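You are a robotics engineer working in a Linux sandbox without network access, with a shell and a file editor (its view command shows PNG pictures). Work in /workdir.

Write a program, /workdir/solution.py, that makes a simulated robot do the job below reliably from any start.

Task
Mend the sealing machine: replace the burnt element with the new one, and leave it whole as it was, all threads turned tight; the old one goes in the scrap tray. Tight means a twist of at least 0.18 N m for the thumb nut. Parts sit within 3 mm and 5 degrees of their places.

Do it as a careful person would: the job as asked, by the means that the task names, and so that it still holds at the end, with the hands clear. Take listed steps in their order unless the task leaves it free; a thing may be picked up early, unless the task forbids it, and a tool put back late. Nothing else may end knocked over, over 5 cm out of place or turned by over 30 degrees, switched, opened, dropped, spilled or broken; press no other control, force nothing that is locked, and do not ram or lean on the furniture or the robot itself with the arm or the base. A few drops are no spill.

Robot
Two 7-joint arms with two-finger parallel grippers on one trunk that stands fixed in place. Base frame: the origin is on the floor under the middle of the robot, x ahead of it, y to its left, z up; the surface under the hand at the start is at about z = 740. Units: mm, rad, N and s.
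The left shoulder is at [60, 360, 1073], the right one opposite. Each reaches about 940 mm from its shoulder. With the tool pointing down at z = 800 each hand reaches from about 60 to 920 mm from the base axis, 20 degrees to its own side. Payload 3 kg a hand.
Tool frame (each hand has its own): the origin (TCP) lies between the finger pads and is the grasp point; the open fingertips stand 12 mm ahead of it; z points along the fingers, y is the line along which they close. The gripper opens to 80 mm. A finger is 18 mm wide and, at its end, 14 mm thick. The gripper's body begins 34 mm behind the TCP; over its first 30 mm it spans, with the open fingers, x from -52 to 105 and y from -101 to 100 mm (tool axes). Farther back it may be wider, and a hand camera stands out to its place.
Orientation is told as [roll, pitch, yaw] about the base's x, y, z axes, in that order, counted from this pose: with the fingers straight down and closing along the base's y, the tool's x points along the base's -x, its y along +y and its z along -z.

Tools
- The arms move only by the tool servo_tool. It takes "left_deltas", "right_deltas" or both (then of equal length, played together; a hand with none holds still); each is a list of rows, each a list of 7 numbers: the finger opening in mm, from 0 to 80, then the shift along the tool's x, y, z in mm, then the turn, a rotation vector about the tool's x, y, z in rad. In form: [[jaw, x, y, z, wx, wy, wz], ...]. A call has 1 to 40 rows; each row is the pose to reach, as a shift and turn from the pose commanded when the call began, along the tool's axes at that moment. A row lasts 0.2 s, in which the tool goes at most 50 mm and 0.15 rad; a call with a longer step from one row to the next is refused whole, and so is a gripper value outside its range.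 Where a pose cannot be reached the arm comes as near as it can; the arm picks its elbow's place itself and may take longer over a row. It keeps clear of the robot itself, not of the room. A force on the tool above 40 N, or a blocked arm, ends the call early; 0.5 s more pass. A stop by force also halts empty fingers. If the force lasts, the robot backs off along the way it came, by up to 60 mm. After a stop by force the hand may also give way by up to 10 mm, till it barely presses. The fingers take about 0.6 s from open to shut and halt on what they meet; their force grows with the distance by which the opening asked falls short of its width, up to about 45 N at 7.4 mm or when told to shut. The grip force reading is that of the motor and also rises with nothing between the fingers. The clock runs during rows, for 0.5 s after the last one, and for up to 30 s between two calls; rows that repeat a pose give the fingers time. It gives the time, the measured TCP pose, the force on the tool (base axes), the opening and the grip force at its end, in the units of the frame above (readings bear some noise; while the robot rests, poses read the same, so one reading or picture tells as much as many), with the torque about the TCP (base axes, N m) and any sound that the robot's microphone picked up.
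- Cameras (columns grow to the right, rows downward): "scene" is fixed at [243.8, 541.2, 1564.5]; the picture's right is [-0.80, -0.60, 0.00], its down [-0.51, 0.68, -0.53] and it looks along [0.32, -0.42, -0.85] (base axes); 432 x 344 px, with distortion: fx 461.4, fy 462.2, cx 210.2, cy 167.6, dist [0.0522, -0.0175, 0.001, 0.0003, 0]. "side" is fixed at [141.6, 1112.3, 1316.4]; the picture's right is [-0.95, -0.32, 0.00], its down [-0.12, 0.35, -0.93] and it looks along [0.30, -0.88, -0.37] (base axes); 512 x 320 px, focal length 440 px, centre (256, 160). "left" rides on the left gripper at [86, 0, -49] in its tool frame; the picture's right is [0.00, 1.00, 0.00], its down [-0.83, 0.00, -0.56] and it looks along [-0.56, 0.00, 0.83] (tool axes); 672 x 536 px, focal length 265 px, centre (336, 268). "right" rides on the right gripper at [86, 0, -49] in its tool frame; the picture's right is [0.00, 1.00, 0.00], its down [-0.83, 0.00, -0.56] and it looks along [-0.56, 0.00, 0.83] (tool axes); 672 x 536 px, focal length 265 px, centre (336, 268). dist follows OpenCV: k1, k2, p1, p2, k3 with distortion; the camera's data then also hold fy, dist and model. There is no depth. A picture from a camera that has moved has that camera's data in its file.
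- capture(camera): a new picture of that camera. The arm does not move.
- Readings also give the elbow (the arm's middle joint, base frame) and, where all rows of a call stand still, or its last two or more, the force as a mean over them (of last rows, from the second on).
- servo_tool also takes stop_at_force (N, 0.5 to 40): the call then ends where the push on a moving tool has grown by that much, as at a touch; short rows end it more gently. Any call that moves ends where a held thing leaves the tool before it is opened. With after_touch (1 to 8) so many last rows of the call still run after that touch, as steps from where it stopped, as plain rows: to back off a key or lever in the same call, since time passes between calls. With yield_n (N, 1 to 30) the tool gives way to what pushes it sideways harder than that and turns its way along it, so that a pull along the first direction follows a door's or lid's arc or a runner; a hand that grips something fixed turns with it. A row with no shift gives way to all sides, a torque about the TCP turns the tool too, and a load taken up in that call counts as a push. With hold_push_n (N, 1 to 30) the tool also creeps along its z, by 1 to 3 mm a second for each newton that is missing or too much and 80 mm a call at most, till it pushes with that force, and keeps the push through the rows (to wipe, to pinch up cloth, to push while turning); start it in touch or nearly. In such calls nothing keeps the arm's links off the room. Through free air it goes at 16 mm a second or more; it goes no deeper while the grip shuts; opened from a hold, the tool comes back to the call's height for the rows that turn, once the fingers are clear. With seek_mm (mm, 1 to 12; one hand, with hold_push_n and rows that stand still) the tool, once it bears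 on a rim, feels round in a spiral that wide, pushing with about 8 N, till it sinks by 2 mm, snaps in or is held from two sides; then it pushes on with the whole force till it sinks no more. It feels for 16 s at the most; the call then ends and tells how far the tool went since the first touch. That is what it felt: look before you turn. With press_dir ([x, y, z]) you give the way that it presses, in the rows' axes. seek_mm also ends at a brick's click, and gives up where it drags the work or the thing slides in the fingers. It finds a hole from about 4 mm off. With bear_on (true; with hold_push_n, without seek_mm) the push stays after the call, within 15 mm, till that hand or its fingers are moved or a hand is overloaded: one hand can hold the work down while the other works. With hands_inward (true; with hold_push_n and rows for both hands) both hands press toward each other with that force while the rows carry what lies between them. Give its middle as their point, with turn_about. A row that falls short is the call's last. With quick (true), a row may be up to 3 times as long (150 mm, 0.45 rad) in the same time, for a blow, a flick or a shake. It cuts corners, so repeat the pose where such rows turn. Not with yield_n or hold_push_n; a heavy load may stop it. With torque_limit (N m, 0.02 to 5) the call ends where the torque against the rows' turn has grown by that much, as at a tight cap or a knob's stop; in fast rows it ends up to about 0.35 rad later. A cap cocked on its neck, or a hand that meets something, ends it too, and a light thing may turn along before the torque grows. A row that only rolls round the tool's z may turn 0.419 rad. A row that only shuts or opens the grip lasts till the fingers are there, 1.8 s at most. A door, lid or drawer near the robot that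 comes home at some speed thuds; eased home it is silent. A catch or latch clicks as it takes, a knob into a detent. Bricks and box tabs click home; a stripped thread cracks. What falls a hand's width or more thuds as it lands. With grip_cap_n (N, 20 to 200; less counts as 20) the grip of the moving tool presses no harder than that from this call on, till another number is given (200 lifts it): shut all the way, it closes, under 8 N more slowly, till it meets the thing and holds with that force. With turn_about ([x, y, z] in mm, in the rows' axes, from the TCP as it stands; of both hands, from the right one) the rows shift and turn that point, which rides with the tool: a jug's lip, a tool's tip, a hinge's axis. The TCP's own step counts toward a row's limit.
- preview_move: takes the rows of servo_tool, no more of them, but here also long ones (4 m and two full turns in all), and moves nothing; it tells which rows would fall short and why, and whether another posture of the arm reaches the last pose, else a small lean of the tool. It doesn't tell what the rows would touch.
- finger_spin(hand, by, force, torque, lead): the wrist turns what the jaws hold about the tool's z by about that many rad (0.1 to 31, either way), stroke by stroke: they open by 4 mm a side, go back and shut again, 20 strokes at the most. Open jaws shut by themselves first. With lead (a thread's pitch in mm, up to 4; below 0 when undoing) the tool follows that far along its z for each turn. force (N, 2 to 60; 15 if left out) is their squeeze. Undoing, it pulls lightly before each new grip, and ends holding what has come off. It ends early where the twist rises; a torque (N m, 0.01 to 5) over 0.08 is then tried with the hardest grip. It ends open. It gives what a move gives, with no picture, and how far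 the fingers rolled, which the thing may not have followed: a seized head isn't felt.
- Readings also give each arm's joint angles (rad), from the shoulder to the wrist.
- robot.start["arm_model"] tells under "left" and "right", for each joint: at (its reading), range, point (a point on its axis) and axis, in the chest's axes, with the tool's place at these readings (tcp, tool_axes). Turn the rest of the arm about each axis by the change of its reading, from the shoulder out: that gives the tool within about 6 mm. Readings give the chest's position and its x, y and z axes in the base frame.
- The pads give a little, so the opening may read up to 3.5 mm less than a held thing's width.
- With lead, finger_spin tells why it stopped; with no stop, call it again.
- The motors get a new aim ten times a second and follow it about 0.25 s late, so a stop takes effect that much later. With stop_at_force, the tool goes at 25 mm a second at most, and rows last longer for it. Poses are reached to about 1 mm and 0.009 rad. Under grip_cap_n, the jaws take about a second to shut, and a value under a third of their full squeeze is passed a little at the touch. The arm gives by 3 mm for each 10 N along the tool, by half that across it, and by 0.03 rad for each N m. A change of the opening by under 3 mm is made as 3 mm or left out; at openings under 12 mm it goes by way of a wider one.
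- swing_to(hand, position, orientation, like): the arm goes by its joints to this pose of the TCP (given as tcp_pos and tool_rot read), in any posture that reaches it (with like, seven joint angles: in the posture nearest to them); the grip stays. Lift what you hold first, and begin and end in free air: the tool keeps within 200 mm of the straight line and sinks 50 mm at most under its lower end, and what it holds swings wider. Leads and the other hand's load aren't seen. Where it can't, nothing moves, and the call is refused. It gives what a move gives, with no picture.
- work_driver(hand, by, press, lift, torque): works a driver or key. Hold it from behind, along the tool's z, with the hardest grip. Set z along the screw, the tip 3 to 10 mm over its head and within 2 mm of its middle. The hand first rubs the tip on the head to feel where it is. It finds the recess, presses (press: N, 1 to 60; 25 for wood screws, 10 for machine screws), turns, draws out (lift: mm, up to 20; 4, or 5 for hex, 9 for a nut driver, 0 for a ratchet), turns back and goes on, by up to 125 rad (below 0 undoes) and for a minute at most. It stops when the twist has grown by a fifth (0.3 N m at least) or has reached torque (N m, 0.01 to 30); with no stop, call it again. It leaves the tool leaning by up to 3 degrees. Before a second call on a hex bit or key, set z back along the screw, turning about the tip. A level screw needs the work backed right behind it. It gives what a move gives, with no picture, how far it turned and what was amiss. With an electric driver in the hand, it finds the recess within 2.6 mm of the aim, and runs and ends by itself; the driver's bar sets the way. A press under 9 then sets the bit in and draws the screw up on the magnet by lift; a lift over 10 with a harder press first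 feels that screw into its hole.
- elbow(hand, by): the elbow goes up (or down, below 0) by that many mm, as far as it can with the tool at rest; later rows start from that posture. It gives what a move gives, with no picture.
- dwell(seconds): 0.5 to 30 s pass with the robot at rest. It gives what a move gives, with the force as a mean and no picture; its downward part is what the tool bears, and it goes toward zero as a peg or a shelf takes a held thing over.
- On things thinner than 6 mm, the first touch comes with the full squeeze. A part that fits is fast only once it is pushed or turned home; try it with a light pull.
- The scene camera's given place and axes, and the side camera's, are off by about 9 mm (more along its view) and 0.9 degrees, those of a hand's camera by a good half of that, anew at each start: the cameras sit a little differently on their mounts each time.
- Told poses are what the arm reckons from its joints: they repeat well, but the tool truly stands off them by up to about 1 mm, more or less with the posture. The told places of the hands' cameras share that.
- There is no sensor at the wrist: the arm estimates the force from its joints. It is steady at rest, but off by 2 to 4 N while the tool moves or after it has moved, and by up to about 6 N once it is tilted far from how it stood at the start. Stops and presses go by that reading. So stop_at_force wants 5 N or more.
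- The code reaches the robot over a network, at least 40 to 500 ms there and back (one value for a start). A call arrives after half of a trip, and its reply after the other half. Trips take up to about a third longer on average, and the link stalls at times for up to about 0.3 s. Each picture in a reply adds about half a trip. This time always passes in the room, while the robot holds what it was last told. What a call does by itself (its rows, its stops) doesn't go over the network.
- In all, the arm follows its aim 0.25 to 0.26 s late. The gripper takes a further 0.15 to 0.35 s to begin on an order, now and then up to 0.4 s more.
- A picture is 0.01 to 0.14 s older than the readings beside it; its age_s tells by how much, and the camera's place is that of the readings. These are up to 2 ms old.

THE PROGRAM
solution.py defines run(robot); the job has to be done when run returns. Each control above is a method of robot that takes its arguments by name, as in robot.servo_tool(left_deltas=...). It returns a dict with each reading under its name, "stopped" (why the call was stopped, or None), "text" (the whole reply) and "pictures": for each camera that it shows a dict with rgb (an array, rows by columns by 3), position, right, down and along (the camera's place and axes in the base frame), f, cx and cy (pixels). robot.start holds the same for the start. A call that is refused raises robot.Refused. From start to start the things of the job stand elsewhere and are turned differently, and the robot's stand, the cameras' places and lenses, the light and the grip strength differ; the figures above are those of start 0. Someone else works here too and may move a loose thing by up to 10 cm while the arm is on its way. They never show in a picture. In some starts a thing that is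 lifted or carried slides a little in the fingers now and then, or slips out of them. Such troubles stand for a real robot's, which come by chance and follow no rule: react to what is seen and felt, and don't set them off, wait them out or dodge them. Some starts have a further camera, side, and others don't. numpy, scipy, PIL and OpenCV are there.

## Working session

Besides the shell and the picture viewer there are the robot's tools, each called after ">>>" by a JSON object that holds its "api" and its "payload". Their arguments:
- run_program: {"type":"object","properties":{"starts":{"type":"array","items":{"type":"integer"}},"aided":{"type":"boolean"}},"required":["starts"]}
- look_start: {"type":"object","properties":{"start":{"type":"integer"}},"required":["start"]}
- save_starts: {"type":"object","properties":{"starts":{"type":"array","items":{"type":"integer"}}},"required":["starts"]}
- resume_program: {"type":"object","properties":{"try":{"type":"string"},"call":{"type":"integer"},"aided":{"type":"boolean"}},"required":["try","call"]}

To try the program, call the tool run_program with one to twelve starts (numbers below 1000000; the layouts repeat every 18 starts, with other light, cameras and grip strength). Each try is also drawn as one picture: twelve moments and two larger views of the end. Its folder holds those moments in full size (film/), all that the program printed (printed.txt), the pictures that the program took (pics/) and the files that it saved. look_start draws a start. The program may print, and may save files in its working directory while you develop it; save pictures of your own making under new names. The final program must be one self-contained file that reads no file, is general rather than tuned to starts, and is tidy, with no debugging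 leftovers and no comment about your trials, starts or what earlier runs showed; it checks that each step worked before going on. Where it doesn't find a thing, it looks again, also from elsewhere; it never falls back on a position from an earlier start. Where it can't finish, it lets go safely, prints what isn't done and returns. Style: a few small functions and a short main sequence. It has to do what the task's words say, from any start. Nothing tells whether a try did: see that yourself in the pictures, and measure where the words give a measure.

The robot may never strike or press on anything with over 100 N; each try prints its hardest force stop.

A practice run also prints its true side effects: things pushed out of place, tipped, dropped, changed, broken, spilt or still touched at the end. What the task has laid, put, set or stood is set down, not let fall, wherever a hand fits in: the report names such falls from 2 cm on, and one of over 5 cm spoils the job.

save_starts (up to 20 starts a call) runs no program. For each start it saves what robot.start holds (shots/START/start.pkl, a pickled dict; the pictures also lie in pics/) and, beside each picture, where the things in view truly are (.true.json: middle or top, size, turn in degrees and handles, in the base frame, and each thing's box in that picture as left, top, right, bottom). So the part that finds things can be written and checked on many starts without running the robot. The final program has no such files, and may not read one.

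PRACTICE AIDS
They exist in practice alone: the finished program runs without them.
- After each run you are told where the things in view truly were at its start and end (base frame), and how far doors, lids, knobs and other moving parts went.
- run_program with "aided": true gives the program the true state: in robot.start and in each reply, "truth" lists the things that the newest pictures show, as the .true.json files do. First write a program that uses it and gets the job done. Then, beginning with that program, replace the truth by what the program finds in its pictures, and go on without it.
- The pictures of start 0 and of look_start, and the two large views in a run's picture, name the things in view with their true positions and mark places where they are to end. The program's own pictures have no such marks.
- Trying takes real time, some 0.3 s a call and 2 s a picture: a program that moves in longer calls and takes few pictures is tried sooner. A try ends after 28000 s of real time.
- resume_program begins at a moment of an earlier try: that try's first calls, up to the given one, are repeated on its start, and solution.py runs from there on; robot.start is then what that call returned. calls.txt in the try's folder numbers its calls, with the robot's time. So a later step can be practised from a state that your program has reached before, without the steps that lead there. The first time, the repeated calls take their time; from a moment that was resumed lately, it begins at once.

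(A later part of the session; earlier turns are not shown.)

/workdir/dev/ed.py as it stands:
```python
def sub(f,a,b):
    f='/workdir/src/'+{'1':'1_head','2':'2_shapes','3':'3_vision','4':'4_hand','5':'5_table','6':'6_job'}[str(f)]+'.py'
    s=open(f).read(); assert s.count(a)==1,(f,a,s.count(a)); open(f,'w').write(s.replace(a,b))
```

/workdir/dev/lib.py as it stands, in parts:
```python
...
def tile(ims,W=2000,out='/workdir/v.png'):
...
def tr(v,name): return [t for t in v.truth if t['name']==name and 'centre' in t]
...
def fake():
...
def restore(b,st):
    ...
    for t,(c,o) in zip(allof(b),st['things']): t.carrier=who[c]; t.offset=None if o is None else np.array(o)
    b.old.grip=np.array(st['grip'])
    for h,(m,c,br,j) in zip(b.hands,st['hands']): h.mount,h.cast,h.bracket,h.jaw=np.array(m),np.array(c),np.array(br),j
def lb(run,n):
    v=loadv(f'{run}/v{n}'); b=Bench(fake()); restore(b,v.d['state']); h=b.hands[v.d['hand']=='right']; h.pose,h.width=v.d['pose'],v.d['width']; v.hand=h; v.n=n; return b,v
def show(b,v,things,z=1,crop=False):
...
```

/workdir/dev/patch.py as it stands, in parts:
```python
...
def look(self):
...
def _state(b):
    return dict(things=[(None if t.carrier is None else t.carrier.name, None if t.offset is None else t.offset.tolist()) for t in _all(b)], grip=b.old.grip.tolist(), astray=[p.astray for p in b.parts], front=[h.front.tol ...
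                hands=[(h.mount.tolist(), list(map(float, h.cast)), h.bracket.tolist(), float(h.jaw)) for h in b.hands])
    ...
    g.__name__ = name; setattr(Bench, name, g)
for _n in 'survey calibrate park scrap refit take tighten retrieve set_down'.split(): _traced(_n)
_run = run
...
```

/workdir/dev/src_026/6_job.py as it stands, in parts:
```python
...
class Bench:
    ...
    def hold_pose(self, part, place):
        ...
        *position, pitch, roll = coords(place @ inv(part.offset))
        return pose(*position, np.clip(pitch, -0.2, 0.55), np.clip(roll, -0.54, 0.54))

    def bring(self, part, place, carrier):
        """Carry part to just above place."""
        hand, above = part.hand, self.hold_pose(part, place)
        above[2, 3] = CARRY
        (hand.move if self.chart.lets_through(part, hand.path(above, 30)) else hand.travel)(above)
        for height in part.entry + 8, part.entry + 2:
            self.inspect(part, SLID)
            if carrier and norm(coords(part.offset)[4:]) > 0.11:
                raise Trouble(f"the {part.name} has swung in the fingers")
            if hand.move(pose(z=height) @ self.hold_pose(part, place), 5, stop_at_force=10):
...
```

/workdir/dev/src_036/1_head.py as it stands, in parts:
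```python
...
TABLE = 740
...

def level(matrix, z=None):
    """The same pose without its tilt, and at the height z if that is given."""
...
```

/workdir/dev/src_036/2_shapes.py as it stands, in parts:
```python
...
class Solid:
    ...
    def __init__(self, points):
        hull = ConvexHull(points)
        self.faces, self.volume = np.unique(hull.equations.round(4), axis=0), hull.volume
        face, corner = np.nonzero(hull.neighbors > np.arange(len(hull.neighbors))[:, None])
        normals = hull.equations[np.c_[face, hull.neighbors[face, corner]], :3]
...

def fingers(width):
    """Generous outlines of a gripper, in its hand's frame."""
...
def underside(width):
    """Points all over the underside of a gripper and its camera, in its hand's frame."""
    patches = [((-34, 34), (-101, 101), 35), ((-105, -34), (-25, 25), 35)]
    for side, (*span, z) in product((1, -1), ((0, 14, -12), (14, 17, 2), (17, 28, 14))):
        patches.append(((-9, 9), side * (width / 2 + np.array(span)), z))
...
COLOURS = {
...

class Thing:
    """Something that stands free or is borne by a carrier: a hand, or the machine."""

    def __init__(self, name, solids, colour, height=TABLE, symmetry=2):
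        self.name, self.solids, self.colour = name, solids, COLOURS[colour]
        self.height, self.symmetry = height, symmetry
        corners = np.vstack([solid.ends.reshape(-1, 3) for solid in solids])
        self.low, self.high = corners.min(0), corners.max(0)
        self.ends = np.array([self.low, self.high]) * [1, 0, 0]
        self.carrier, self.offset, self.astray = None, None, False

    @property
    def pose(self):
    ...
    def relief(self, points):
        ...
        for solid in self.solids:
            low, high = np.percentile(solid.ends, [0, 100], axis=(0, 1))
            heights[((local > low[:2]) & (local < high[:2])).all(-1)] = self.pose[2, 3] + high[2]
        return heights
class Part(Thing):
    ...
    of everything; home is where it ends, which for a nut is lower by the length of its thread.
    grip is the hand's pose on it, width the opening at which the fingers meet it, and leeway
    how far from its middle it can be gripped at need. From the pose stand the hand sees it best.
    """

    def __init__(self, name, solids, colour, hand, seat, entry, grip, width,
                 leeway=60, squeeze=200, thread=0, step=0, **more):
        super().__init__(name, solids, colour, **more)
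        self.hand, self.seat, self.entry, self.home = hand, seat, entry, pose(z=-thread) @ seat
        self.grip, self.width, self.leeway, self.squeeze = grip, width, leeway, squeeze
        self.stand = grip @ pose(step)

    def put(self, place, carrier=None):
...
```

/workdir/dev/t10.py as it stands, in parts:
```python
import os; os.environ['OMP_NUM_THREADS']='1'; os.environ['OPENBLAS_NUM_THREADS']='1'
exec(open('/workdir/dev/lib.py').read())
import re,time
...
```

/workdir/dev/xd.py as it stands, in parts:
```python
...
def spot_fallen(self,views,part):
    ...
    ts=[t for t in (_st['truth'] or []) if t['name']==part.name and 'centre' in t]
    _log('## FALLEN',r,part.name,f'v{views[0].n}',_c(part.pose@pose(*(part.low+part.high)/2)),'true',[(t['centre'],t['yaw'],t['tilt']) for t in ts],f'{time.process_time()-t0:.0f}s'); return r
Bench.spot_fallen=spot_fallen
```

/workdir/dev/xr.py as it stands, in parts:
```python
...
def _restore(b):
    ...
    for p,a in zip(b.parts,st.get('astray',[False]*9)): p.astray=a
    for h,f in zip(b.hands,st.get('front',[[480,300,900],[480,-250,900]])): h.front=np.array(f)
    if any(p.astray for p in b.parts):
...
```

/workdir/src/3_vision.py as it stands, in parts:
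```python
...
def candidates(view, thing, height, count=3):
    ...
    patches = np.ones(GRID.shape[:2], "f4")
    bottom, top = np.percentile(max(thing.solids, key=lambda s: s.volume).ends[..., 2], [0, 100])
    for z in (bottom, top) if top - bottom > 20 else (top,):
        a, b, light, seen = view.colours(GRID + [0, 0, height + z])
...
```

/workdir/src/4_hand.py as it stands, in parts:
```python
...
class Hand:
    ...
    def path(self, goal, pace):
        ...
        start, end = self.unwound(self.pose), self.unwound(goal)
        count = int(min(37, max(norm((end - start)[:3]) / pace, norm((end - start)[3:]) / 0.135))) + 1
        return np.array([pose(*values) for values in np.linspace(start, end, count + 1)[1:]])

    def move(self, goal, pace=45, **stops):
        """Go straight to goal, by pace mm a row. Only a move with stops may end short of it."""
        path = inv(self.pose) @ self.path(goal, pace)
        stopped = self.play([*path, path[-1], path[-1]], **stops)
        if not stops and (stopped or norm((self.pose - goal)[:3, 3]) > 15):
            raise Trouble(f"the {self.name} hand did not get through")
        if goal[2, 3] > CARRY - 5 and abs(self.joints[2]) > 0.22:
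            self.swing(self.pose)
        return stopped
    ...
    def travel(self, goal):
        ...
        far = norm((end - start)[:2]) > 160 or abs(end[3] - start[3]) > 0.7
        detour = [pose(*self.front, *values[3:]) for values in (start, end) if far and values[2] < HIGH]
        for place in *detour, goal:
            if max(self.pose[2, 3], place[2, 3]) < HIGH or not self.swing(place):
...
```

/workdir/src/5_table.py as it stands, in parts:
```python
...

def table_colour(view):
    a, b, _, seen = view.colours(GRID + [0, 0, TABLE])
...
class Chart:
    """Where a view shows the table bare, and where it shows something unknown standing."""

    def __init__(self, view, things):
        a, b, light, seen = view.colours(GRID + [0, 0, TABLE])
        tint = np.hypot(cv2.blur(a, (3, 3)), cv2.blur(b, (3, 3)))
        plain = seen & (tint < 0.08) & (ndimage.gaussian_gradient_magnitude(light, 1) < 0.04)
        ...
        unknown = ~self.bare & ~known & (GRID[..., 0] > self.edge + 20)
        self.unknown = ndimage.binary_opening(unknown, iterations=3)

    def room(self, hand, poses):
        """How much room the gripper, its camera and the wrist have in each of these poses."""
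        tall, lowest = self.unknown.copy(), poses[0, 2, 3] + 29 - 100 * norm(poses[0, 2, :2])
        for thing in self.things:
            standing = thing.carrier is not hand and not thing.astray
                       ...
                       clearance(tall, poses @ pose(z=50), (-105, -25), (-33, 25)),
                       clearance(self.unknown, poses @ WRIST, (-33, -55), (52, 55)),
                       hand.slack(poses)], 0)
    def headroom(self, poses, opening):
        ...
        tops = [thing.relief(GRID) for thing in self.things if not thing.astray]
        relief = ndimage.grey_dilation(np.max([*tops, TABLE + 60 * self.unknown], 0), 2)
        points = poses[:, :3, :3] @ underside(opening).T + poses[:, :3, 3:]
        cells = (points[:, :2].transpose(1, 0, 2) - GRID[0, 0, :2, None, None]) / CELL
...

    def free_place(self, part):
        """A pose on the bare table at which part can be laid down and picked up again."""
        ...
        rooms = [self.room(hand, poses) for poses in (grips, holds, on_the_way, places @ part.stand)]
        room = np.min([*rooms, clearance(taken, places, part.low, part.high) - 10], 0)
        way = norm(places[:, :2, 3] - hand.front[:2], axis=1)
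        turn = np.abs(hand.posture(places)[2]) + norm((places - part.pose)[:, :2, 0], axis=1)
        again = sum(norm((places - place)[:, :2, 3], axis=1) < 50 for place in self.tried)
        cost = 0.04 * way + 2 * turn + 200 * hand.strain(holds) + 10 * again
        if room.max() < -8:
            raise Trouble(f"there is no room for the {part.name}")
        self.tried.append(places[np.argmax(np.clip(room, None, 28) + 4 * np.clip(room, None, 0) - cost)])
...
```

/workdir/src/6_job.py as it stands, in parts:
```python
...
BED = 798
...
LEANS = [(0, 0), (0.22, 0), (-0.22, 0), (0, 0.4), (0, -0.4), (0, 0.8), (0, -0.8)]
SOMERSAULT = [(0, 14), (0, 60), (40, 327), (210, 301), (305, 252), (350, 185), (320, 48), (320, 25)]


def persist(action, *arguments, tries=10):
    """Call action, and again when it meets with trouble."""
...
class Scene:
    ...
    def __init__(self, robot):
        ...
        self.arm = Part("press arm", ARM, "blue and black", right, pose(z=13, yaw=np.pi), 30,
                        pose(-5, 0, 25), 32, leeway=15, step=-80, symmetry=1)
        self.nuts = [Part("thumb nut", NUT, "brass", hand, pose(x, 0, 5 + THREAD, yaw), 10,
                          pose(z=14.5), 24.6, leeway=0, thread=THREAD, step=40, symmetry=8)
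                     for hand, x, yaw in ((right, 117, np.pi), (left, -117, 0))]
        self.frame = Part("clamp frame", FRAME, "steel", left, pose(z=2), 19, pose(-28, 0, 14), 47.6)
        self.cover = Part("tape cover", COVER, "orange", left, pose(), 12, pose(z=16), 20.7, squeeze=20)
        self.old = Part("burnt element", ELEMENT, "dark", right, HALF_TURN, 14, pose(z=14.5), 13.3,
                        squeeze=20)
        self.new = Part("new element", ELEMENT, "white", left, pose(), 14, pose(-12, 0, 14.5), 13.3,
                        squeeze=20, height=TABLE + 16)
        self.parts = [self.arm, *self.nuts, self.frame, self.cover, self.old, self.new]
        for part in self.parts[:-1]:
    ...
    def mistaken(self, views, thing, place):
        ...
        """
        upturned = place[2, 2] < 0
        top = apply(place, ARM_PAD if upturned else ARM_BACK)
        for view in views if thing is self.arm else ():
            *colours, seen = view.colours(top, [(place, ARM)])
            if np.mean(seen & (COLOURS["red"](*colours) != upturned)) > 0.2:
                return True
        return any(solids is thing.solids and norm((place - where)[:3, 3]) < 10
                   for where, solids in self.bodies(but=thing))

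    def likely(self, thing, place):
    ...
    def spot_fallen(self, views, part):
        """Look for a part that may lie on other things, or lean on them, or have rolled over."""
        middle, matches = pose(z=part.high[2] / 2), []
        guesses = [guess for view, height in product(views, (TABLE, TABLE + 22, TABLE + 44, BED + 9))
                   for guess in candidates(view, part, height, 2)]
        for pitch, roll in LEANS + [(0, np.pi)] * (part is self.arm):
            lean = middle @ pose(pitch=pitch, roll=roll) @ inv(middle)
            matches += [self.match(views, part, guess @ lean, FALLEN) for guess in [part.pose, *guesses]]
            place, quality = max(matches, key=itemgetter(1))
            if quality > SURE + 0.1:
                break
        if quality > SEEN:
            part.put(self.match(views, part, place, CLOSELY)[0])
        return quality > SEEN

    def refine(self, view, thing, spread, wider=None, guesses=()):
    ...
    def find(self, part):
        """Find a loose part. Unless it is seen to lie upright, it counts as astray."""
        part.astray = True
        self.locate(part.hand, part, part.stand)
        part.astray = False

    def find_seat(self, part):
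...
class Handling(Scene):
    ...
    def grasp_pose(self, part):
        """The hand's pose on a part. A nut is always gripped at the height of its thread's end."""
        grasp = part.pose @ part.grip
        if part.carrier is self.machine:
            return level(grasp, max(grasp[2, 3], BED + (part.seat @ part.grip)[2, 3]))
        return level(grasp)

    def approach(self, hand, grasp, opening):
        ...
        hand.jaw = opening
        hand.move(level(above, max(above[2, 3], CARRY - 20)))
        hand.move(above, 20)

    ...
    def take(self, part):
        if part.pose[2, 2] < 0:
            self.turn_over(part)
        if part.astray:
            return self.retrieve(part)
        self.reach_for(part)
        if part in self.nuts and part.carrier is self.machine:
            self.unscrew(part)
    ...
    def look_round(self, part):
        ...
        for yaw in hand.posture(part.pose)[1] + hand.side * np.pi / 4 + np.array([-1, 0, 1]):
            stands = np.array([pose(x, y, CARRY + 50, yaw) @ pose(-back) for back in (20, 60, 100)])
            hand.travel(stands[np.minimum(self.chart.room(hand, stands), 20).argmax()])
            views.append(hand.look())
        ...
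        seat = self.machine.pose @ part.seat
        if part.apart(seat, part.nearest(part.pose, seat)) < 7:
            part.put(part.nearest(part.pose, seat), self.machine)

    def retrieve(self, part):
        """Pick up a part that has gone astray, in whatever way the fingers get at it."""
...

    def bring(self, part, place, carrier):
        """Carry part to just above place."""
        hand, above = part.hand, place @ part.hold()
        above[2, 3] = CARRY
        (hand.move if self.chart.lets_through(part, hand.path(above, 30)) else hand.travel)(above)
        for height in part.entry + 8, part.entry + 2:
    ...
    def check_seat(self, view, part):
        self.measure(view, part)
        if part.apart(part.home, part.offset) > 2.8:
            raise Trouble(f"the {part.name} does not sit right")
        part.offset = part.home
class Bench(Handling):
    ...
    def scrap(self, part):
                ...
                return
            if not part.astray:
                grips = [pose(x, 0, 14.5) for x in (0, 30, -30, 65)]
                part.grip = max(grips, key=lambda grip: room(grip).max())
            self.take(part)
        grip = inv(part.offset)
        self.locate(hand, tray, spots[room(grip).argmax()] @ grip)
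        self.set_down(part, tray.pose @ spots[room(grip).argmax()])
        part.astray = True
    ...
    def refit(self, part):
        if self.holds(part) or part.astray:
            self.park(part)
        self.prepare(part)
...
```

View /workdir/v.png

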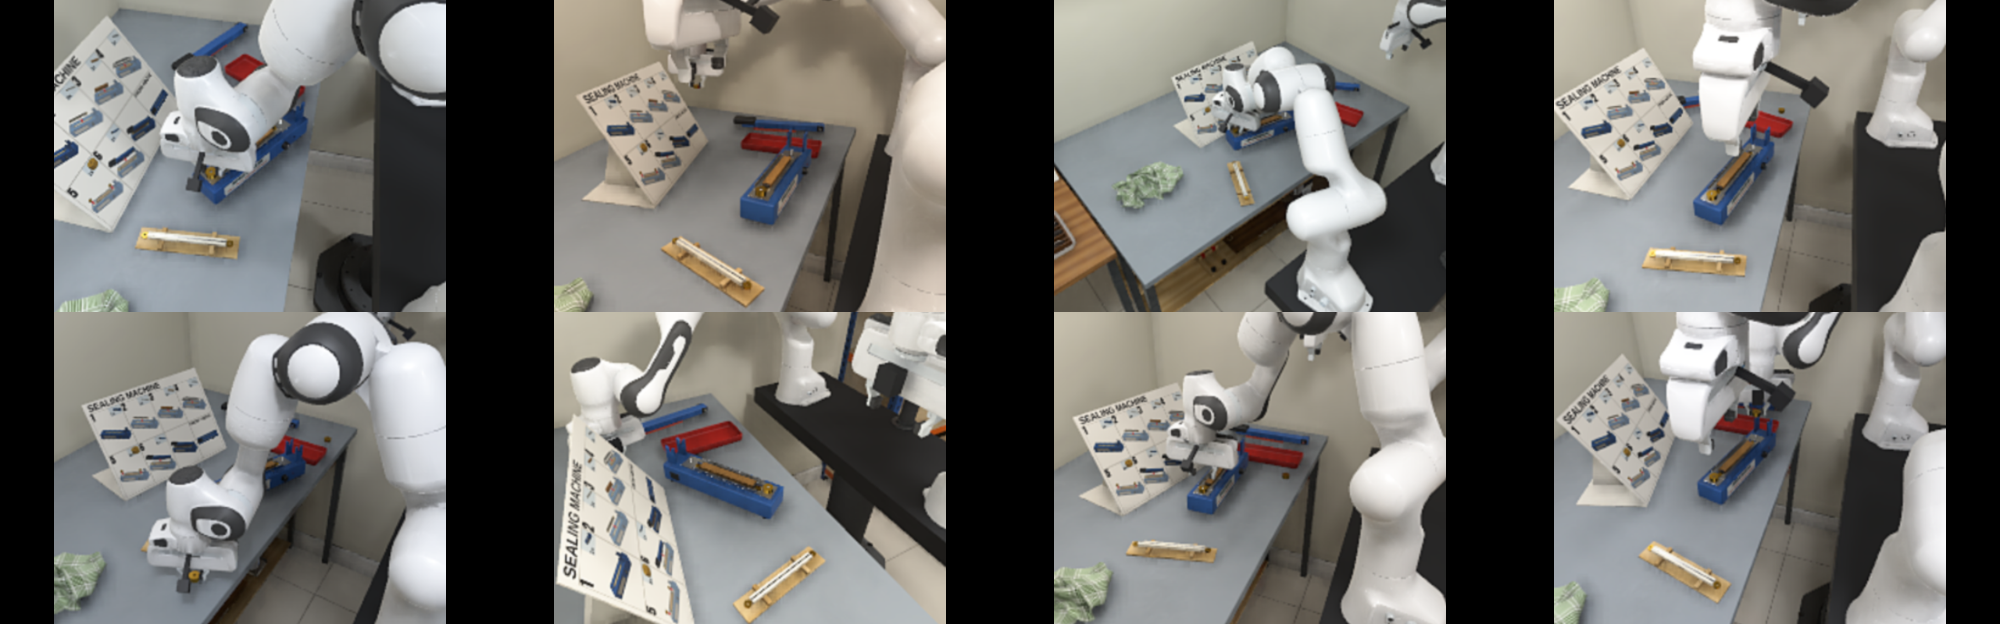

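```bash
cd /workdir; cp -r src dev/src_037; cat > /tmp/e1.py <<'E'
import sys; sys.path.insert(0,'/workdir/dev')
from ed import sub
# ---- head
sub(1,'''def level(matrix, z=None):''','''def raised(matrix, z):
    """The same pose at the height z."""
    return pose(z=z - matrix[2, 3]) @ matrix


def level(matrix, z=None):''')
# ---- shapes
sub(2,'''        self.faces, self.volume = np.unique(hull.equations.round(4), axis=0), hull.volume
''','''        self.corners, self.volume = hull.points[hull.vertices], hull.volume
        self.faces = np.unique(hull.equations.round(4), axis=0)
''')
sub(2,'''def fingers(width):''','''def bounds(points):
    return np.percentile(points, [0, 100], axis=0)


def resting(corners, quarters):
    """The pose in which a body comes to rest after rolling about x by so many quarter turns."""
    turn = pose(roll=quarters * np.pi / 2)
    faces = ConvexHull(apply(turn, corners - bounds(corners).mean(0))).equations
    x, y = faces[(faces[:, 2] / faces[:, 3]).argmax(), :2]
    turn = pose(pitch=x, roll=-y) @ turn
    low, high = bounds(apply(turn, corners))
    return pose(0, -(low[1] + high[1]) / 2, -low[2]) @ turn


def fingers(width):''')
sub(2,'''    """Points all over the underside of a gripper and its camera, in its hand's frame."""
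    patches = [((-34, 34), (-101, 101), 35), ((-105, -34), (-25, 25), 35)]
''','''    """Points all over the underside of a gripper, its camera and its wrist, in its hand's frame."""
    patches = [((-34, 34), (-101, 101), 35), ((-105, -34), (-25, 25), 35),
               ((-33, 52), (-101, 101), 90), ((-55, 55), (-55, 55), 230)]
''')
sub(2,'''class Thing:
    """Something that stands free or is borne by a carrier: a hand, or the machine."""

    def __init__(self, name, solids, colour, height=TABLE, symmetry=2):
        self.name, self.solids, self.colour = name, solids, COLOURS[colour]
        self.height, self.symmetry = height, symmetry
        corners = np.vstack([solid.ends.reshape(-1, 3) for solid in solids])
        self.low, self.high = corners.min(0), corners.max(0)
        self.ends = np.array([self.low, self.high]) * [1, 0, 0]
        self.carrier, self.offset, self.astray = None, None, False

''','''UPRIGHT, ON_SIDE, ON_BACK = range(3)

# The hand's way as it turns a part end over end: advance and height in lengths of the part, lean.
SOMERSAULT = [(0, 0, 0.55), (0, 0.15, 0.55), (0.13, 1.01, 0.55), (0.13, 1.01, -1.3), (0.67, 0.91, -1.2),
              (0.97, 0.75, -0.9), (1.11, 0.54, -0.5), (1.02, 0.1, 0), (1.02, 0.03, 0)]


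class Thing:
    """Something that stands free or is borne by a carrier: a hand, or the machine."""

    def __init__(self, name, model, colour, height=TABLE, symmetry=2):
        self.name, self.model, self.colour = name, model, COLOURS[colour]
        self.height, self.upright_symmetry = height, symmetry
        self.carrier, self.offset, self.astray = None, None, False
        self.lay(UPRIGHT)

    def lay(self, lying):
        """Give it the shape that it has when it lies this way up."""
        corners = np.vstack([solid.corners for solid in self.model])
        self.lying, self.turned = lying, resting(corners, lying) if lying else np.eye(4)
        self.solids = [Solid(apply(self.turned, solid.corners)) for solid in self.model]
        self.low, self.high = bounds(apply(self.turned, corners))
        self.ends = np.array([self.low, self.high]) * [1, 0, 0]
        self.symmetry = 1 if lying == ON_SIDE else self.upright_symmetry

''')
sub(2,'''            low, high = np.percentile(solid.ends, [0, 100], axis=(0, 1))
''','''            low, high = bounds(solid.corners)
''')
sub(2,'''    grip is the hand's pose on it, width the opening at which the fingers meet it, and leeway
    how far from its middle it can be gripped at need. From the pose stand the hand sees it best.
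    """

    def __init__(self, name, solids, colour, hand, seat, entry, grip, width,
                 leeway=60, squeeze=200, thread=0, step=0, **more):
        super().__init__(name, solids, colour, **more)
        self.hand, self.seat, self.entry, self.home = hand, seat, entry, pose(z=-thread) @ seat
        self.grip, self.width, self.leeway, self.squeeze = grip, width, leeway, squeeze
        self.stand = grip @ pose(step)
''','''    grip is the hand's pose on it, and leeway how far from its middle it can be gripped at need.
    widths holds, for each way in which it can lie, the opening at which the fingers meet it.
    From the pose stand the hand sees it best.
    """

    def __init__(self, name, model, colour, hand, seat, entry, grip, widths,
                 leeway=60, squeeze=200, thread=0, step=0, **more):
        super().__init__(name, model, colour, **more)
        self.hand, self.seat, self.entry, self.home = hand, seat, entry, pose(z=-thread) @ seat
        self.grip, self.widths, self.leeway, self.squeeze = grip, widths, leeway, squeeze
        self.stand = grip @ pose(step)

    @property
    def width(self):
        return self.widths[self.lying]
''')
sub(2,'''        return pose(*position, np.clip(pitch, -0.2, 0.55), np.clip(roll, -0.54, 0.54))
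''','''        return pose(*position, np.clip(pitch, -0.2, 0.55), np.clip(roll, -0.54, 0.54))

    def somersaults(self):
        """Two ways of the hand that turn it over. The press arm swings on its pin by itself."""
        if self.model is ARM:
            way = np.array([pose(PIN[0, 3] + 315 * x, 0, 15 + 315 * z) for x, z, _ in SOMERSAULT])
            return np.array([way, way @ HALF_TURN])
        end, length = self.high[0] - 22, 2 * self.high[0] - 22
        way = np.array([pose(end - length * x, 0, 16 + length * z, 0, lean) for x, z, lean in SOMERSAULT])
        return np.array([way, HALF_TURN @ way])
''')
# ---- vision
sub(3,'''    bottom, top = np.percentile(max(thing.solids, key=lambda s: s.volume).ends[..., 2], [0, 100])
''','''    bottom, top = bounds(max(thing.solids, key=lambda solid: solid.volume).corners[:, 2])
''')
# ---- hand
sub(4,'''        count = int(min(37, max(norm((end - start)[:3]) / pace, norm((end - start)[3:]) / 0.135))) + 1
''','''        count = int(max(min(37, norm((end - start)[:3]) / pace), norm((end - start)[3:]) / 0.135)) + 1
''')
sub(4,'''        path = inv(self.pose) @ self.path(goal, pace)
        stopped = self.play([*path, path[-1], path[-1]], **stops)
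        if not stops and (stopped or norm((self.pose - goal)[:3, 3]) > 15):
            raise Trouble(f"the {self.name} hand did not get through")
        if goal[2, 3] > CARRY - 5 and abs(self.joints[2]) > 0.22:
''','''        path = self.path(goal, pace)
        for way in np.array_split(path, len(path) // 39 + 1):
            stopped = self.play(inv(self.pose) @ [*way, way[-1], way[-1]], **stops)
            if not stops and (stopped or norm((self.pose - way[-1])[:3, 3]) > 15):
                raise Trouble(f"the {self.name} hand did not get through")
        if not stops and goal[2, 3] > CARRY - 5 and abs(self.joints[2]) > 0.22:
''')
sub(4,'''        detour = [pose(*self.front, *values[3:]) for values in (start, end) if far and values[2] < HIGH]
''','''        yaws = self.posture(pose(*self.front))[1] + np.array([-2.7, 2.7])
        detour = [pose(*self.front, np.clip(yaw, *yaws), *tilt)
                  for _, _, z, yaw, *tilt in (start, end) if far and z < HIGH]
''')
# ---- table
sub(5,'''    """Where a view shows the table bare, and where it shows something unknown standing."""
''','''    """Where a view shows the table bare, and where it shows something unknown standing.

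    What is unknown counts as LOW if the table shows all round it, and else as a wall.
    """
''')
sub(5,'''def table_colour(view):''','''LOW = TABLE + 60


def table_colour(view):''')
sub(5,'''        self.unknown = ndimage.binary_opening(unknown, iterations=3)
''','''        self.unknown = ndimage.binary_opening(unknown, iterations=3)
        self.walls = self.unknown & ~ndimage.binary_fill_holes(self.bare | known)
''')
sub(5,'''        tall, lowest = self.unknown.copy(), poses[0, 2, 3] + 29 - 100 * norm(poses[0, 2, :2])
''','''        lowest = poses[0, 2, 3] + 29 - 100 * norm(poses[0, 2, :2])
        tall = self.walls | self.unknown & (lowest < LOW)
''')
sub(5,'''clearance(self.unknown, poses @ WRIST''','''clearance(self.walls, poses @ WRIST''')
sub(5,'''        relief = ndimage.grey_dilation(np.max([*tops, TABLE + 60 * self.unknown], 0), 2)
''','''        walls = np.where(ndimage.binary_dilation(self.walls, iterations=4), 2 * LOW, TABLE)
        relief = ndimage.grey_dilation(np.max([*tops, walls, LOW * self.unknown], 0), 2)
''')
sub(5,'''    def free_place(self, part):''','''    def free_drag(self, part):
        """A pose in which the shut fingers press on part, and a shift that draws it into the open."""
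        hand, shifts = part.hand, np.array([pose(*shift) for shift in circle(55, 16)])
        gain = self.room(hand, shifts @ level(part.pose, TABLE + 14))
        costs, poses = [], []
        for x, yaw, lean in product((0, 0.3, -0.3), np.arange(16) * np.pi / 8, (0, 0.3, 0.55, -0.3)):
            top = apply(part.pose, part.high * [x, 0, 1])
            poses.append(pose(*top, yaw, lean) @ pose(z=12))
            costs.append(10 * abs(x) + 8 * abs(lean))
        poses = np.array(poses)
        costs += 20 * hand.strain(poses) - self.room(hand, poses).clip(None, 25)
        costs += 1000 * ((self.headroom(poses, 0) < 3) | (hand.slack(poses) < -40))
        if costs.min() > 900:
            raise Trouble(f"the fingers cannot get at the {part.name}")
        return poses[costs.argmin()], shifts[gain.argmax()]

    def room_to_turn(self, part, places):
        """How much room the hand has for either somersault of part, from each of these places."""
        hand = part.hand
        return np.array([np.min([self.room(hand, places @ step) - 100 * hand.strain(places @ step)
                                 for step in way[[0, 3, -1]]], 0) for way in part.somersaults()])

    def free_place(self, part):''')
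sub(5,'''        room = np.min([*rooms, clearance(taken, places, part.low, part.high) - 10], 0)
''','''        if part.lying == ON_BACK:
            rooms[-1] = np.minimum(rooms[-1], self.room_to_turn(part, places).max(0))
        room = np.min([*rooms, clearance(taken, places, part.low, part.high) - 10], 0)
''')
sub(5,'''        cost = 0.04 * way + 2 * turn + 200 * hand.strain(holds) + 10 * again
''','''        cost = 0.04 * way + 2 * turn + 200 * hand.strain(holds) + 10 * again
        cost -= 0.15 * rooms[0].clip(None, 100)
''')
# ---- job
sub(6,'''SOMERSAULT = [(0, 14), (0, 60), (40, 327), (210, 301), (305, 252), (350, 185), (320, 48), (320, 25)]
''','')
sub(6,'tries=10','tries=14')
sub(6,'''                        pose(-5, 0, 25), 32, leeway=15, step=-80, symmetry=1)
        self.nuts = [Part("thumb nut", NUT, "brass", hand, pose(x, 0, 5 + THREAD, yaw), 10,
                          pose(z=14.5), 24.6, leeway=0, thread=THREAD, step=40, symmetry=8)
                     for hand, x, yaw in ((right, 117, np.pi), (left, -117, 0))]
        self.frame = Part("clamp frame", FRAME, "steel", left, pose(z=2), 19, pose(-28, 0, 14), 47.6)
        self.cover = Part("tape cover", COVER, "orange", left, pose(), 12, pose(z=16), 20.7, squeeze=20)
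        self.old = Part("burnt element", ELEMENT, "dark", right, HALF_TURN, 14, pose(z=14.5), 13.3,
                        squeeze=20)
        self.new = Part("new element", ELEMENT, "white", left, pose(), 14, pose(-12, 0, 14.5), 13.3,
                        squeeze=20, height=TABLE + 16)
''','''                        pose(-5, 0, 25), {UPRIGHT: 32, ON_BACK: 32}, leeway=15, step=-80, symmetry=1)
        self.nuts = [Part("thumb nut", NUT, "brass", hand, pose(x, 0, 5 + THREAD, yaw), 10,
                          pose(z=14.5), {UPRIGHT: 24.6, ON_SIDE: 11.5},
                          leeway=0, thread=THREAD, step=40, symmetry=8)
                     for hand, x, yaw in ((right, 117, np.pi), (left, -117, 0))]
        self.frame = Part("clamp frame", FRAME, "steel", left, pose(z=2), 19,
                          pose(-28, 0, 14), {UPRIGHT: 47.6, ON_BACK: 47.6})
        self.cover = Part("tape cover", COVER, "orange", left, pose(), 12,
                          pose(z=16), {UPRIGHT: 20.7, ON_BACK: 38}, squeeze=20)
        self.old = Part("burnt element", ELEMENT, "dark", right, HALF_TURN, 14,
                        pose(z=14.5), {UPRIGHT: 13.3, ON_SIDE: 8.5}, squeeze=20)
        self.new = Part("new element", ELEMENT, "white", left, pose(), 14, pose(-12, 0, 14.5),
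                        {UPRIGHT: 13.3, ON_SIDE: 8.5, ON_BACK: 13.3}, squeeze=20, height=TABLE + 16)
''')
sub(6,'''        upturned = place[2, 2] < 0
        top = apply(place, ARM_PAD if upturned else ARM_BACK)
        for view in views if thing is self.arm else ():
            *colours, seen = view.colours(top, [(place, ARM)])
            if np.mean(seen & (COLOURS["red"](*colours) != upturned)) > 0.2:
                return True
        return any(solids is thing.solids and norm((place - where)[:3, 3]) < 10
                   for where, solids in self.bodies(but=thing))
''','''        pad_up = thing.lying == ON_BACK
        top = apply(place @ thing.turned, ARM_PAD if pad_up else ARM_BACK)
        for view in views if thing is self.arm else ():
            *colours, seen = view.colours(top, [(place, thing.solids)])
            if np.mean(seen & (COLOURS["red"](*colours) != pad_up)) > 0.2:
                return True
        return any(other.model is thing.model and norm((place - other.pose)[:3, 3]) < 10
                   for other in self.known() if other is not thing)
''')
sub(6,'''        middle, matches = pose(z=part.high[2] / 2), []
        guesses = [guess for view, height in product(views, (TABLE, TABLE + 22, TABLE + 44, BED + 9))
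                   for guess in candidates(view, part, height, 2)]
        for pitch, roll in LEANS + [(0, np.pi)] * (part is self.arm):
            lean = middle @ pose(pitch=pitch, roll=roll) @ inv(middle)
            matches += [self.match(views, part, guess @ lean, FALLEN) for guess in [part.pose, *guesses]]
            place, quality = max(matches, key=itemgetter(1))
            if quality > SURE + 0.1:
                break
        if quality > SEEN:
            part.put(self.match(views, part, place, CLOSELY)[0])
        return quality > SEEN
''','''        guesses, matches = [part.pose], []
        for view, height in product(views, (TABLE, TABLE + 22, TABLE + 44, BED + 9)):
            guesses += [guess for guess in candidates(view, part, height, 2)
                        if min(part.apart(guess, other) for other in guesses) > 6]
        for pitch, roll in LEANS:
            for lying in part.widths:
                part.lay(lying)
                middle = pose(z=part.high[2] / 2)
                lean = middle @ pose(pitch=pitch, roll=roll) @ inv(middle)
                for guess, turn in product(guesses, [np.eye(4), HALF_TURN][:1 + (lying == ON_SIDE)]):
                    place, quality = self.match(views, part, guess @ turn @ lean, FALLEN)
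                    matches.append((quality - 0.05 * (lying != UPRIGHT), place, lying))
            quality, place, lying = max(matches, key=itemgetter(0))
            if quality > SURE + 0.1:
                break
        part.lay(lying if quality > SEEN else UPRIGHT)
        if quality > SEEN:
            part.put(self.match(views, part, place, CLOSELY)[0])
        return quality > SEEN
''')
sub(6,'''        """Find a loose part. Unless it is seen to lie upright, it counts as astray."""
        part.astray = True
        self.locate(part.hand, part, part.stand)
        part.astray = False
''','''        """Measure a loose part from close by. Unless it lies as it was left, it counts as astray."""
        part.astray, expected = True, part.pose
        part.hand.travel(level(expected @ part.stand, CARRY))
        view = part.hand.look()
        if not self.spot(view, part) or part.apart(expected, part.pose) > 25:
            raise Trouble(f"the {part.name} is not where it was")
        self.measure(view, part)
        part.astray = False
''')
sub(6,'''        grasp = part.pose @ part.grip
        if part.carrier is self.machine:
            return level(grasp, max(grasp[2, 3], BED + (part.seat @ part.grip)[2, 3]))
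        return level(grasp)
''','''        grasp, ground = part.pose @ part.grip, BED + part.seat[2, 3] if part.carrier else TABLE
        return level(grasp, max(grasp[2, 3], ground + part.grip[2, 3]))
''')
sub(6,'''        hand.move(level(above, max(above[2, 3], CARRY - 20)))
''','''        hand.move(raised(above, max(above[2, 3], CARRY - 20)))
''')
sub(6,'''        if part.pose[2, 2] < 0:
            self.turn_over(part)
        if part.astray:
            return self.retrieve(part)
''','''        if part.astray:
            return self.retrieve(part)
''')
sub(6,'''            stands = np.array([pose(x, y, CARRY + 50, yaw) @ pose(-back) for back in (20, 60, 100)])
''','''            stands = np.array([pose(x, y, CARRY + 50, yaw) @ pose(-back, aside) for aside, back
                               in product((0, 45, -45, 90, -90), (20, 60, 100))])
''')
sub(6,'''        if part.apart(seat, part.nearest(part.pose, seat)) < 7:
''','''        if part.lying == UPRIGHT and part.apart(seat, part.nearest(part.pose, seat)) < 7:
''')
s=open('/workdir/src/6_job.py').read()
a=s.index('    def retrieve(self, part):'); b=s.index('    def bring(self, part, place, carrier):')
s=s[:a]+'''    def get_at(self, part, goal, opening):
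        """Bring the fingers down to goal, at a part that does not lie as it should."""
        hand, part.astray = part.hand, True
        hand.travel(raised(goal @ pose(z=50), CARRY))
        self.approach(hand, goal, opening)
        hand.move(goal, 3, stop_at_force=8)
        if norm((hand.pose - goal)[:3, 3]) > 8:
            raise Trouble(f"the fingers did not get at the {part.name}")

    def retrieve(self, part):
        """Pick up a part that has gone astray. If the fingers have no room, draw it out first."""
        try:
            grasp, opening = self.chart.free_grip(part)
        except Trouble:
            self.drag(part)
            raise
        self.get_at(part, grasp, opening)
        part.hand.grip(0, part.squeeze)
        self.lift(part, inv(grasp) @ part.pose)
        self.inspect(part, ASKEW)

    def drag(self, part):
        """Slide a part over the table, with the shut fingers pressed on its top."""
        hand, (press, shift) = part.hand, self.chart.free_drag(part)
        self.get_at(part, press, 0)
        hand.rise(-12, 1, stop_at_force=5)
        hand.play(inv(hand.pose) @ hand.path(shift @ hand.pose, 2), hold_push_n=8)
        part.put(shift @ part.pose)

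    def topple(self, part):
        """Tip a part that lies on its side over, with a rising stroke of one finger."""
        start = level(part.pose) @ pose(0, -14, part.high[2] + 1)
        start = max(start, start @ HALF_TURN, key=part.hand.slack)
        self.get_at(part, start, part.width + 42)
        part.hand.move(pose(*level(part.pose)[:3, :3] @ [0, -22, 14]) @ start, 1, stop_at_force=15)

    def turn_over(self, part):
        """Lift a part that lies on its back by one end, and lay it down end over end."""
        hand, place = part.hand, level(part.pose, TABLE)
        rooms = self.chart.room_to_turn(part, place[None])
        first, *way, last = place @ part.somersaults()[rooms.argmax()]
        width = 59 if part is self.arm else part.width
        self.get_at(part, first, width + 17)
        hand.grip(0, 20)
        if abs(hand.width - width) > 4:
            raise Trouble(f"the fingers missed the end of the {part.name}")
        for step in way:
            hand.move(step, 10, stop_at_force=20)
        hand.move(last, 2, stop_at_force=6)
        hand.grip(width + 17)
        part.put(place @ HALF_TURN)

'''+s[b:]
open('/workdir/src/6_job.py','w').write(s)
sub(6,'''        hand, above = part.hand, place @ part.hold()
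        above[2, 3] = CARRY
''','''        hand, above = part.hand, raised(place @ part.hold(), CARRY)
''')
sub(6,'''        if part.apart(part.home, part.offset) > 2.8:
''','''        if part.apart(part.home, part.offset) > (4.5 if part is self.arm else 2.8):
''')
sub(6,'''        if part.astray:
            raise Trouble(f"the {part.name} may not be upright yet")
        self.find(part)
''','''        if not part.astray:
            self.find(part)
            if part.lying != UPRIGHT:
                (self.topple if part.lying == ON_SIDE else self.turn_over)(part)
        if part.astray:
            raise Trouble(f"the {part.name} may not be upright yet")
''')
sub(6,'''        if self.holds(part) or part.astray:
''','''        if self.holds(part) or part.astray or part.lying != UPRIGHT:
''')
E
python3 /tmp/e1.py && python3 - <<'E'
import re
p='/workdir/dev/patch.py'; s=open(p).read()
s=s.replace("astray=[p.astray for p in b.parts],","astray=[p.astray for p in b.parts], lying=[p.lying for p in b.parts],")
s=s.replace("retrieve set_down'","retrieve set_down drag topple turn_over look_round'")
open(p,'w').write(s)
p='/workdir/dev/xr.py'; s=open(p).read()
s=s.replace("    for h,f in zip(b.hands,st.get('front'","    for p,a in zip(b.parts,st.get('lying',[0]*9)):\n        p.lay(a)\n        if p.offset is not None and p.pose[2,2]<0: p.put(level(p.pose,TABLE)); p.astray=True\n    for h,f in zip(b.hands,st.get('front'")
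open(p,'w').write(s)
p='/workdir/dev/lib.py'; s=open(p).read()
s=s.replace("    b.old.grip=np.array(st['grip'])\n","    b.old.grip=np.array(st['grip'])\n    for p,a,l in zip(b.parts,st.get('astray',[False]*9),st.get('lying',[0]*9)): p.lay(l); p.astray=a\n    for h,f in zip(b.hands,st.get('front',[])): h.front=np.array(f)\n")
open(p,'w').write(s)
for p in ('xf','xd'):
    p=f'/workdir/dev/{p}.py'; s=open(p).read(); s=s.replace("'## FALLEN',r,part.name,","'## FALLEN',r,part.name,'lying',part.lying,"); open(p,'w').write(s)
E
sh dev/build.sh; cat dev/t10.py; python3 - <<'E'
import sys; sys.path.insert(0,'/workdir/dev')
from lib import *
b=Bench(fake())
for p in b.parts:
    for l in p.widths:
        p.lay(l); print(p.name,l,c(p.turned),p.low,p.high)
E
```

```text
import os; os.environ['OMP_NUM_THREADS']='1'; os.environ['OPENBLAS_NUM_THREADS']='1'
exec(open('/workdir/dev/lib.py').read())
import re,time
from multiprocessing import Pool
cv2.setNumThreads(1)
def one(a):
    run,n,name=a
    b,v=lb(run,n); vs=[v]+[lb(run,n+k)[1] for k in (1,2)]
    st=v.d['state']
    if 'astray' in st:
        for p,x in zip(b.parts,st['astray']): p.astray=x
        part=[p for p in b.parts if p.astray and p.name==name][0]
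    else: part=[p for p in b.parts if p.name==name and p.hand.name==v.d['hand']][0]
    t0=time.process_time(); r=b.spot_fallen(vs,part); dt=time.process_time()-t0
    ts=[t for w in vs[::-1] for t in (w.truth or []) if t['name']==name and 'centre' in t]
    mid=apply(part.pose,(part.low+part.high)/2)
    if not ts: return f'{run} v{n} {name} {r} {c(part.pose)} no truth'
    t=min(ts,key=lambda t:norm(mid-t['centre']))
    q=b.match(vs,part,part.pose,CLOSELY)[1] if r else 0
    return f"{run} v{n} {name} {r} q{q:.2f} err {mid-t['centre']} ypr {np.degrees(coords(part.pose)[3:]).round()} true z{t['centre'][2]} yaw {t['yaw']} tilt {t['tilt']} {dt:.0f}s"
jobs=[]
for d in sorted(glob.glob('/workdir/runs/'+sys.argv[1])):
    run=d.split('/')[-1]; last=None
    if not os.path.exists(d+'/log.txt'): continue
    for name,n,tru in re.findall(r'## FALLEN \w+ (\w+ \w+) v(\d+).* true (.*\])',open(d+'/log.txt').read()):
        if tru!=last: jobs.append((run,int(n),name))
        last=tru
with Pool() as P:
    for r in P.imap(one,jobs): print(r)
press arm 0 0.0 0.0 0.0 | 0 0 0 [-178.4  -30.     0. ] [151.7  30.   45.4]
press arm 2 0.0 0.0 42.5 | 0 -37 3142 [-177.67  -30.      0.  ] [153.04  30.    45.39]
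thumb nut 0 0.0 0.0 0.0 | 0 0 0 [-12.75 -12.75   0.  ] [12.75 12.75 12.05]
thumb nut 1 0.0 6.0 12.6 | 0 131 1571 [-12.64  -6.03   0.  ] [12.64  6.03 25.28]
thumb nut 0 0.0 0.0 0.0 | 0 0 0 [-12.75 -12.75   0.  ] [12.75 12.75 12.05]
thumb nut 1 0.0 6.0 12.6 | 0 131 1571 [-12.64  -6.03   0.  ] [12.64  6.03 25.28]
clamp frame 0 0.0 0.0 0.0 | 0 0 0 [-133.  -24.    0.] [133.   24.   10.1]
clamp frame 2 0.0 0.0 10.1 | 0 0 3142 [-133.  -24.    0.] [133.   24.   10.1]
tape cover 0 0.0 0.0 0.0 | 0 0 0 [-80. -19.   0.] [80.  19.  12.4]
tape cover 2 0.0 0.0 12.4 | 0 0 3142 [-80. -19.   0.] [80.  19.  12.4]
burnt element 0 0.0 0.0 0.0 | 0 0 0 [-99.4  -7.4   0. ] [99.4  7.4  8.9]
burnt element 1 0.0 4.4 7.8 | 0 0 1677 [-99.4   -5.18   0.  ] [99.4   5.18 15.16]
new element 0 0.0 0.0 0.0 | 0 0 0 [-99.4  -7.4   0. ] [99.4  7.4  8.9]
new element 1 0.0 4.4 7.8 | 0 0 1677 [-99.4   -5.18   0.  ] [99.4   5.18 15.16]
new element 2 0.0 0.0 8.9 | 0 0 3142 [-99.4  -7.4   0. ] [99.4  7.4  8.9]
```

```bash
cd /workdir; nproc; python3 - <<'E'
import sys; sys.path.insert(0,'/workdir/dev')
from ed import sub
sub(6,"pose(0, -14, part.high[2] + 1)","pose(0, 14, part.high[2] + 1)")
sub(6,"[0, -22, 14]","[0, 22, 14]")
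p='/workdir/dev/t10.py'; s=open(p).read()
s=s.replace(r"(\w+ \w+) v(\d+)",r"(\w+ \w+)(?: lying \d)? v(\d+)").replace("{name} {r} q{q:.2f}","{name} {r} L{part.lying} q{q:.2f}")
s=s.replace("    t0=time.process_time(); r=b.spot","    if part.pose[2,2]<0: part.put(level(part.pose,TABLE))\n    t0=time.process_time(); r=b.spot")
open(p,'w').write(s)
E
time python3 dev/t10.py '037*' | cut -c1-170
```

```text
2
037_start44 v86 thumb nut True L0 q0.97 err [0.02 0.07 0.27] ypr [-54.  -1.  -0.] true z746.0 yaw 18.0 tilt 0 3s
037_start46 v131 press arm True L2 q0.73 err [-0.13 -0.96  3.  ] ypr [36. -0. -1.] true z760.0 yaw -144.0 tilt 178 149s
037_start47 v76 tape cover True L0 q0.86 err [-0.49  0.95  1.58] ypr [78.  0. -0.] true z746.0 yaw -102.0 tilt 0 14s
037_start47 v89 tape cover True 698.5 270.7 741.8 | 1218 13 164 no truth
037_start47 v93 tape cover True L0 q0.58 err [14.71 -4.31 -2.02] ypr [  71.    0. -103.] true z746.0 yaw 71.0 tilt 180 69s
037_start48 v118 press arm True L0 q0.54 err [ 1.   -0.56 -0.2 ] ypr [68.  0.  0.] true z834.0 yaw -112.0 tilt 0 122s
037_start48 v139 press arm True L2 q0.61 err [ 0.68 -0.49  4.32] ypr [ 1. -0. -0.] true z760.0 yaw -179.0 tilt 178 119s
037_start50 v75 tape cover True L0 q0.85 err [ 0.33 -0.41  0.72] ypr [16.  0. -0.] true z746.0 yaw 16.0 tilt 0 14s
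037_start52 v25 thumb nut True L0 q0.75 err [ 0.4   0.62 -0.35] ypr [-0. -1. -0.] true z815.0 yaw -25.0 tilt 0 2s
037_start53 v53 burnt element True L0 q0.71 err [ 0.56 -1.58  0.7 ] ypr [78.  0.  0.] true z802.0 yaw -102.0 tilt 0 9s
037_start53 v69 new element True L0 q0.52 err [   0.34 -203.21   -4.34] ypr [ 77.   0. -21.] true z747.0 yaw -36.0 tilt 96 15s
real	5m3.152s
user	9m34.212s
sys	0m13.411s
```

```bash
cd /workdir; cat > dev/t11.py <<'E'
import os; os.environ['OMP_NUM_THREADS']='1'
exec(open('/workdir/dev/lib.py').read())
run,n,name=sys.argv[1],int(sys.argv[2]),sys.argv[3]
b,v=lb(run,n); vs=[v]+[lb(run,n+k)[1] for k in (1,2)]
part=[p for p in b.parts if p.name==name and p.hand.name==v.d['hand']][0]
t=[t for w in vs[::-1] for t in tr(w,name)][0]; print(t['centre'],t['yaw'],t['tilt'],t['size'],'last',c(part.pose))
for w in vs:
    for h in (TABLE,TABLE+22): print(w.n,h,[c(g) for g in candidates(w,part,h,2)])
ims=[]
for l in part.widths:
    part.lay(l); best=(None,-1)
    for turn in (0,np.pi):
        g=pose(*t['centre'][:2],TABLE,np.radians(t['yaw'])+turn)@pose(*-(part.low+part.high)[:2]/2)
        m=b.match(vs,part,g,FALLEN); print(l,c(m[0]),round(m[1],2)); best=max(best,m,key=lambda x:x[1])
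    part.put(best[0]); ims+=[show(b,w,[part],z=3,crop=True) for w in vs]
tile(ims)
E
python3 dev/t11.py 037_start53 69 'new element'; cp v.png v1.png; python3 dev/t11.py 037_start47 93 'tape cover'
```

```text
[450.0, 212.0, 747.0] -36.0 96 [199.0, 15.0, 9.0] last 481.4 198.4 740.0 | -951 0 0
69 740 ['438.0 219.0 740.0 | 2550 0 0', '462.0 201.0 740.0 | 2500 0 0']
69 762 ['441.0 225.0 762.0 | 2550 0 0', '468.0 204.0 762.0 | 2500 0 0']
70 740 ['456.0 39.0 740.0 | 1400 0 0', '450.0 9.0 740.0 | 1350 0 0']
70 762 ['447.0 48.0 762.0 | 1350 0 0', '453.0 78.0 762.0 | 1350 0 0']
71 740 ['456.0 39.0 740.0 | 1350 0 0', '462.0 69.0 740.0 | 1350 0 0']
71 762 ['447.0 45.0 762.0 | 1350 0 0', '453.0 75.0 762.0 | 1350 0 0']
0 448.9 209.3 747.7 | -609 37 -448 0.29
0 448.2 208.9 747.4 | 2508 -0 275 0.46
1 450.8 211.9 741.8 | -634 -6 -80 0.57
1 437.9 217.8 740.6 | 2508 3 175 0.44
2 449.9 211.3 743.9 | -635 -5 -355 0.47
2 450.0 211.2 743.9 | 2507 6 355 0.49
[687.0, 274.0, 746.0] 71.0 180 [160.0, 38.0, 13.0] last 705.9 267.7 739.3 | 1232 -13 -578
93 740 ['687.0 276.0 740.0 | 1250 0 0', '696.0 306.0 740.0 | 1250 0 0']
93 762 ['681.0 276.0 762.0 | 1200 0 0', '690.0 306.0 762.0 | 1250 0 0']
94 740 ['687.0 276.0 740.0 | 1250 0 0', '678.0 246.0 740.0 | 1250 0 0']
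94 762 ['678.0 273.0 762.0 | 1200 0 0', '687.0 303.0 762.0 | 1250 0 0']
95 740 ['684.0 270.0 740.0 | 1250 0 0', '696.0 300.0 740.0 | 1200 0 0']
95 762 ['675.0 255.0 762.0 | 1200 0 0', '684.0 285.0 762.0 | 1250 0 0']
0 686.1 274.4 753.0 | 1236 4 29 0.5
0 691.2 272.8 738.6 | -1909 -14 142 0.45
2 682.8 275.4 739.9 | 1234 10 232 0.6
2 682.7 275.4 740.1 | -1909 -18 -233 0.59
```

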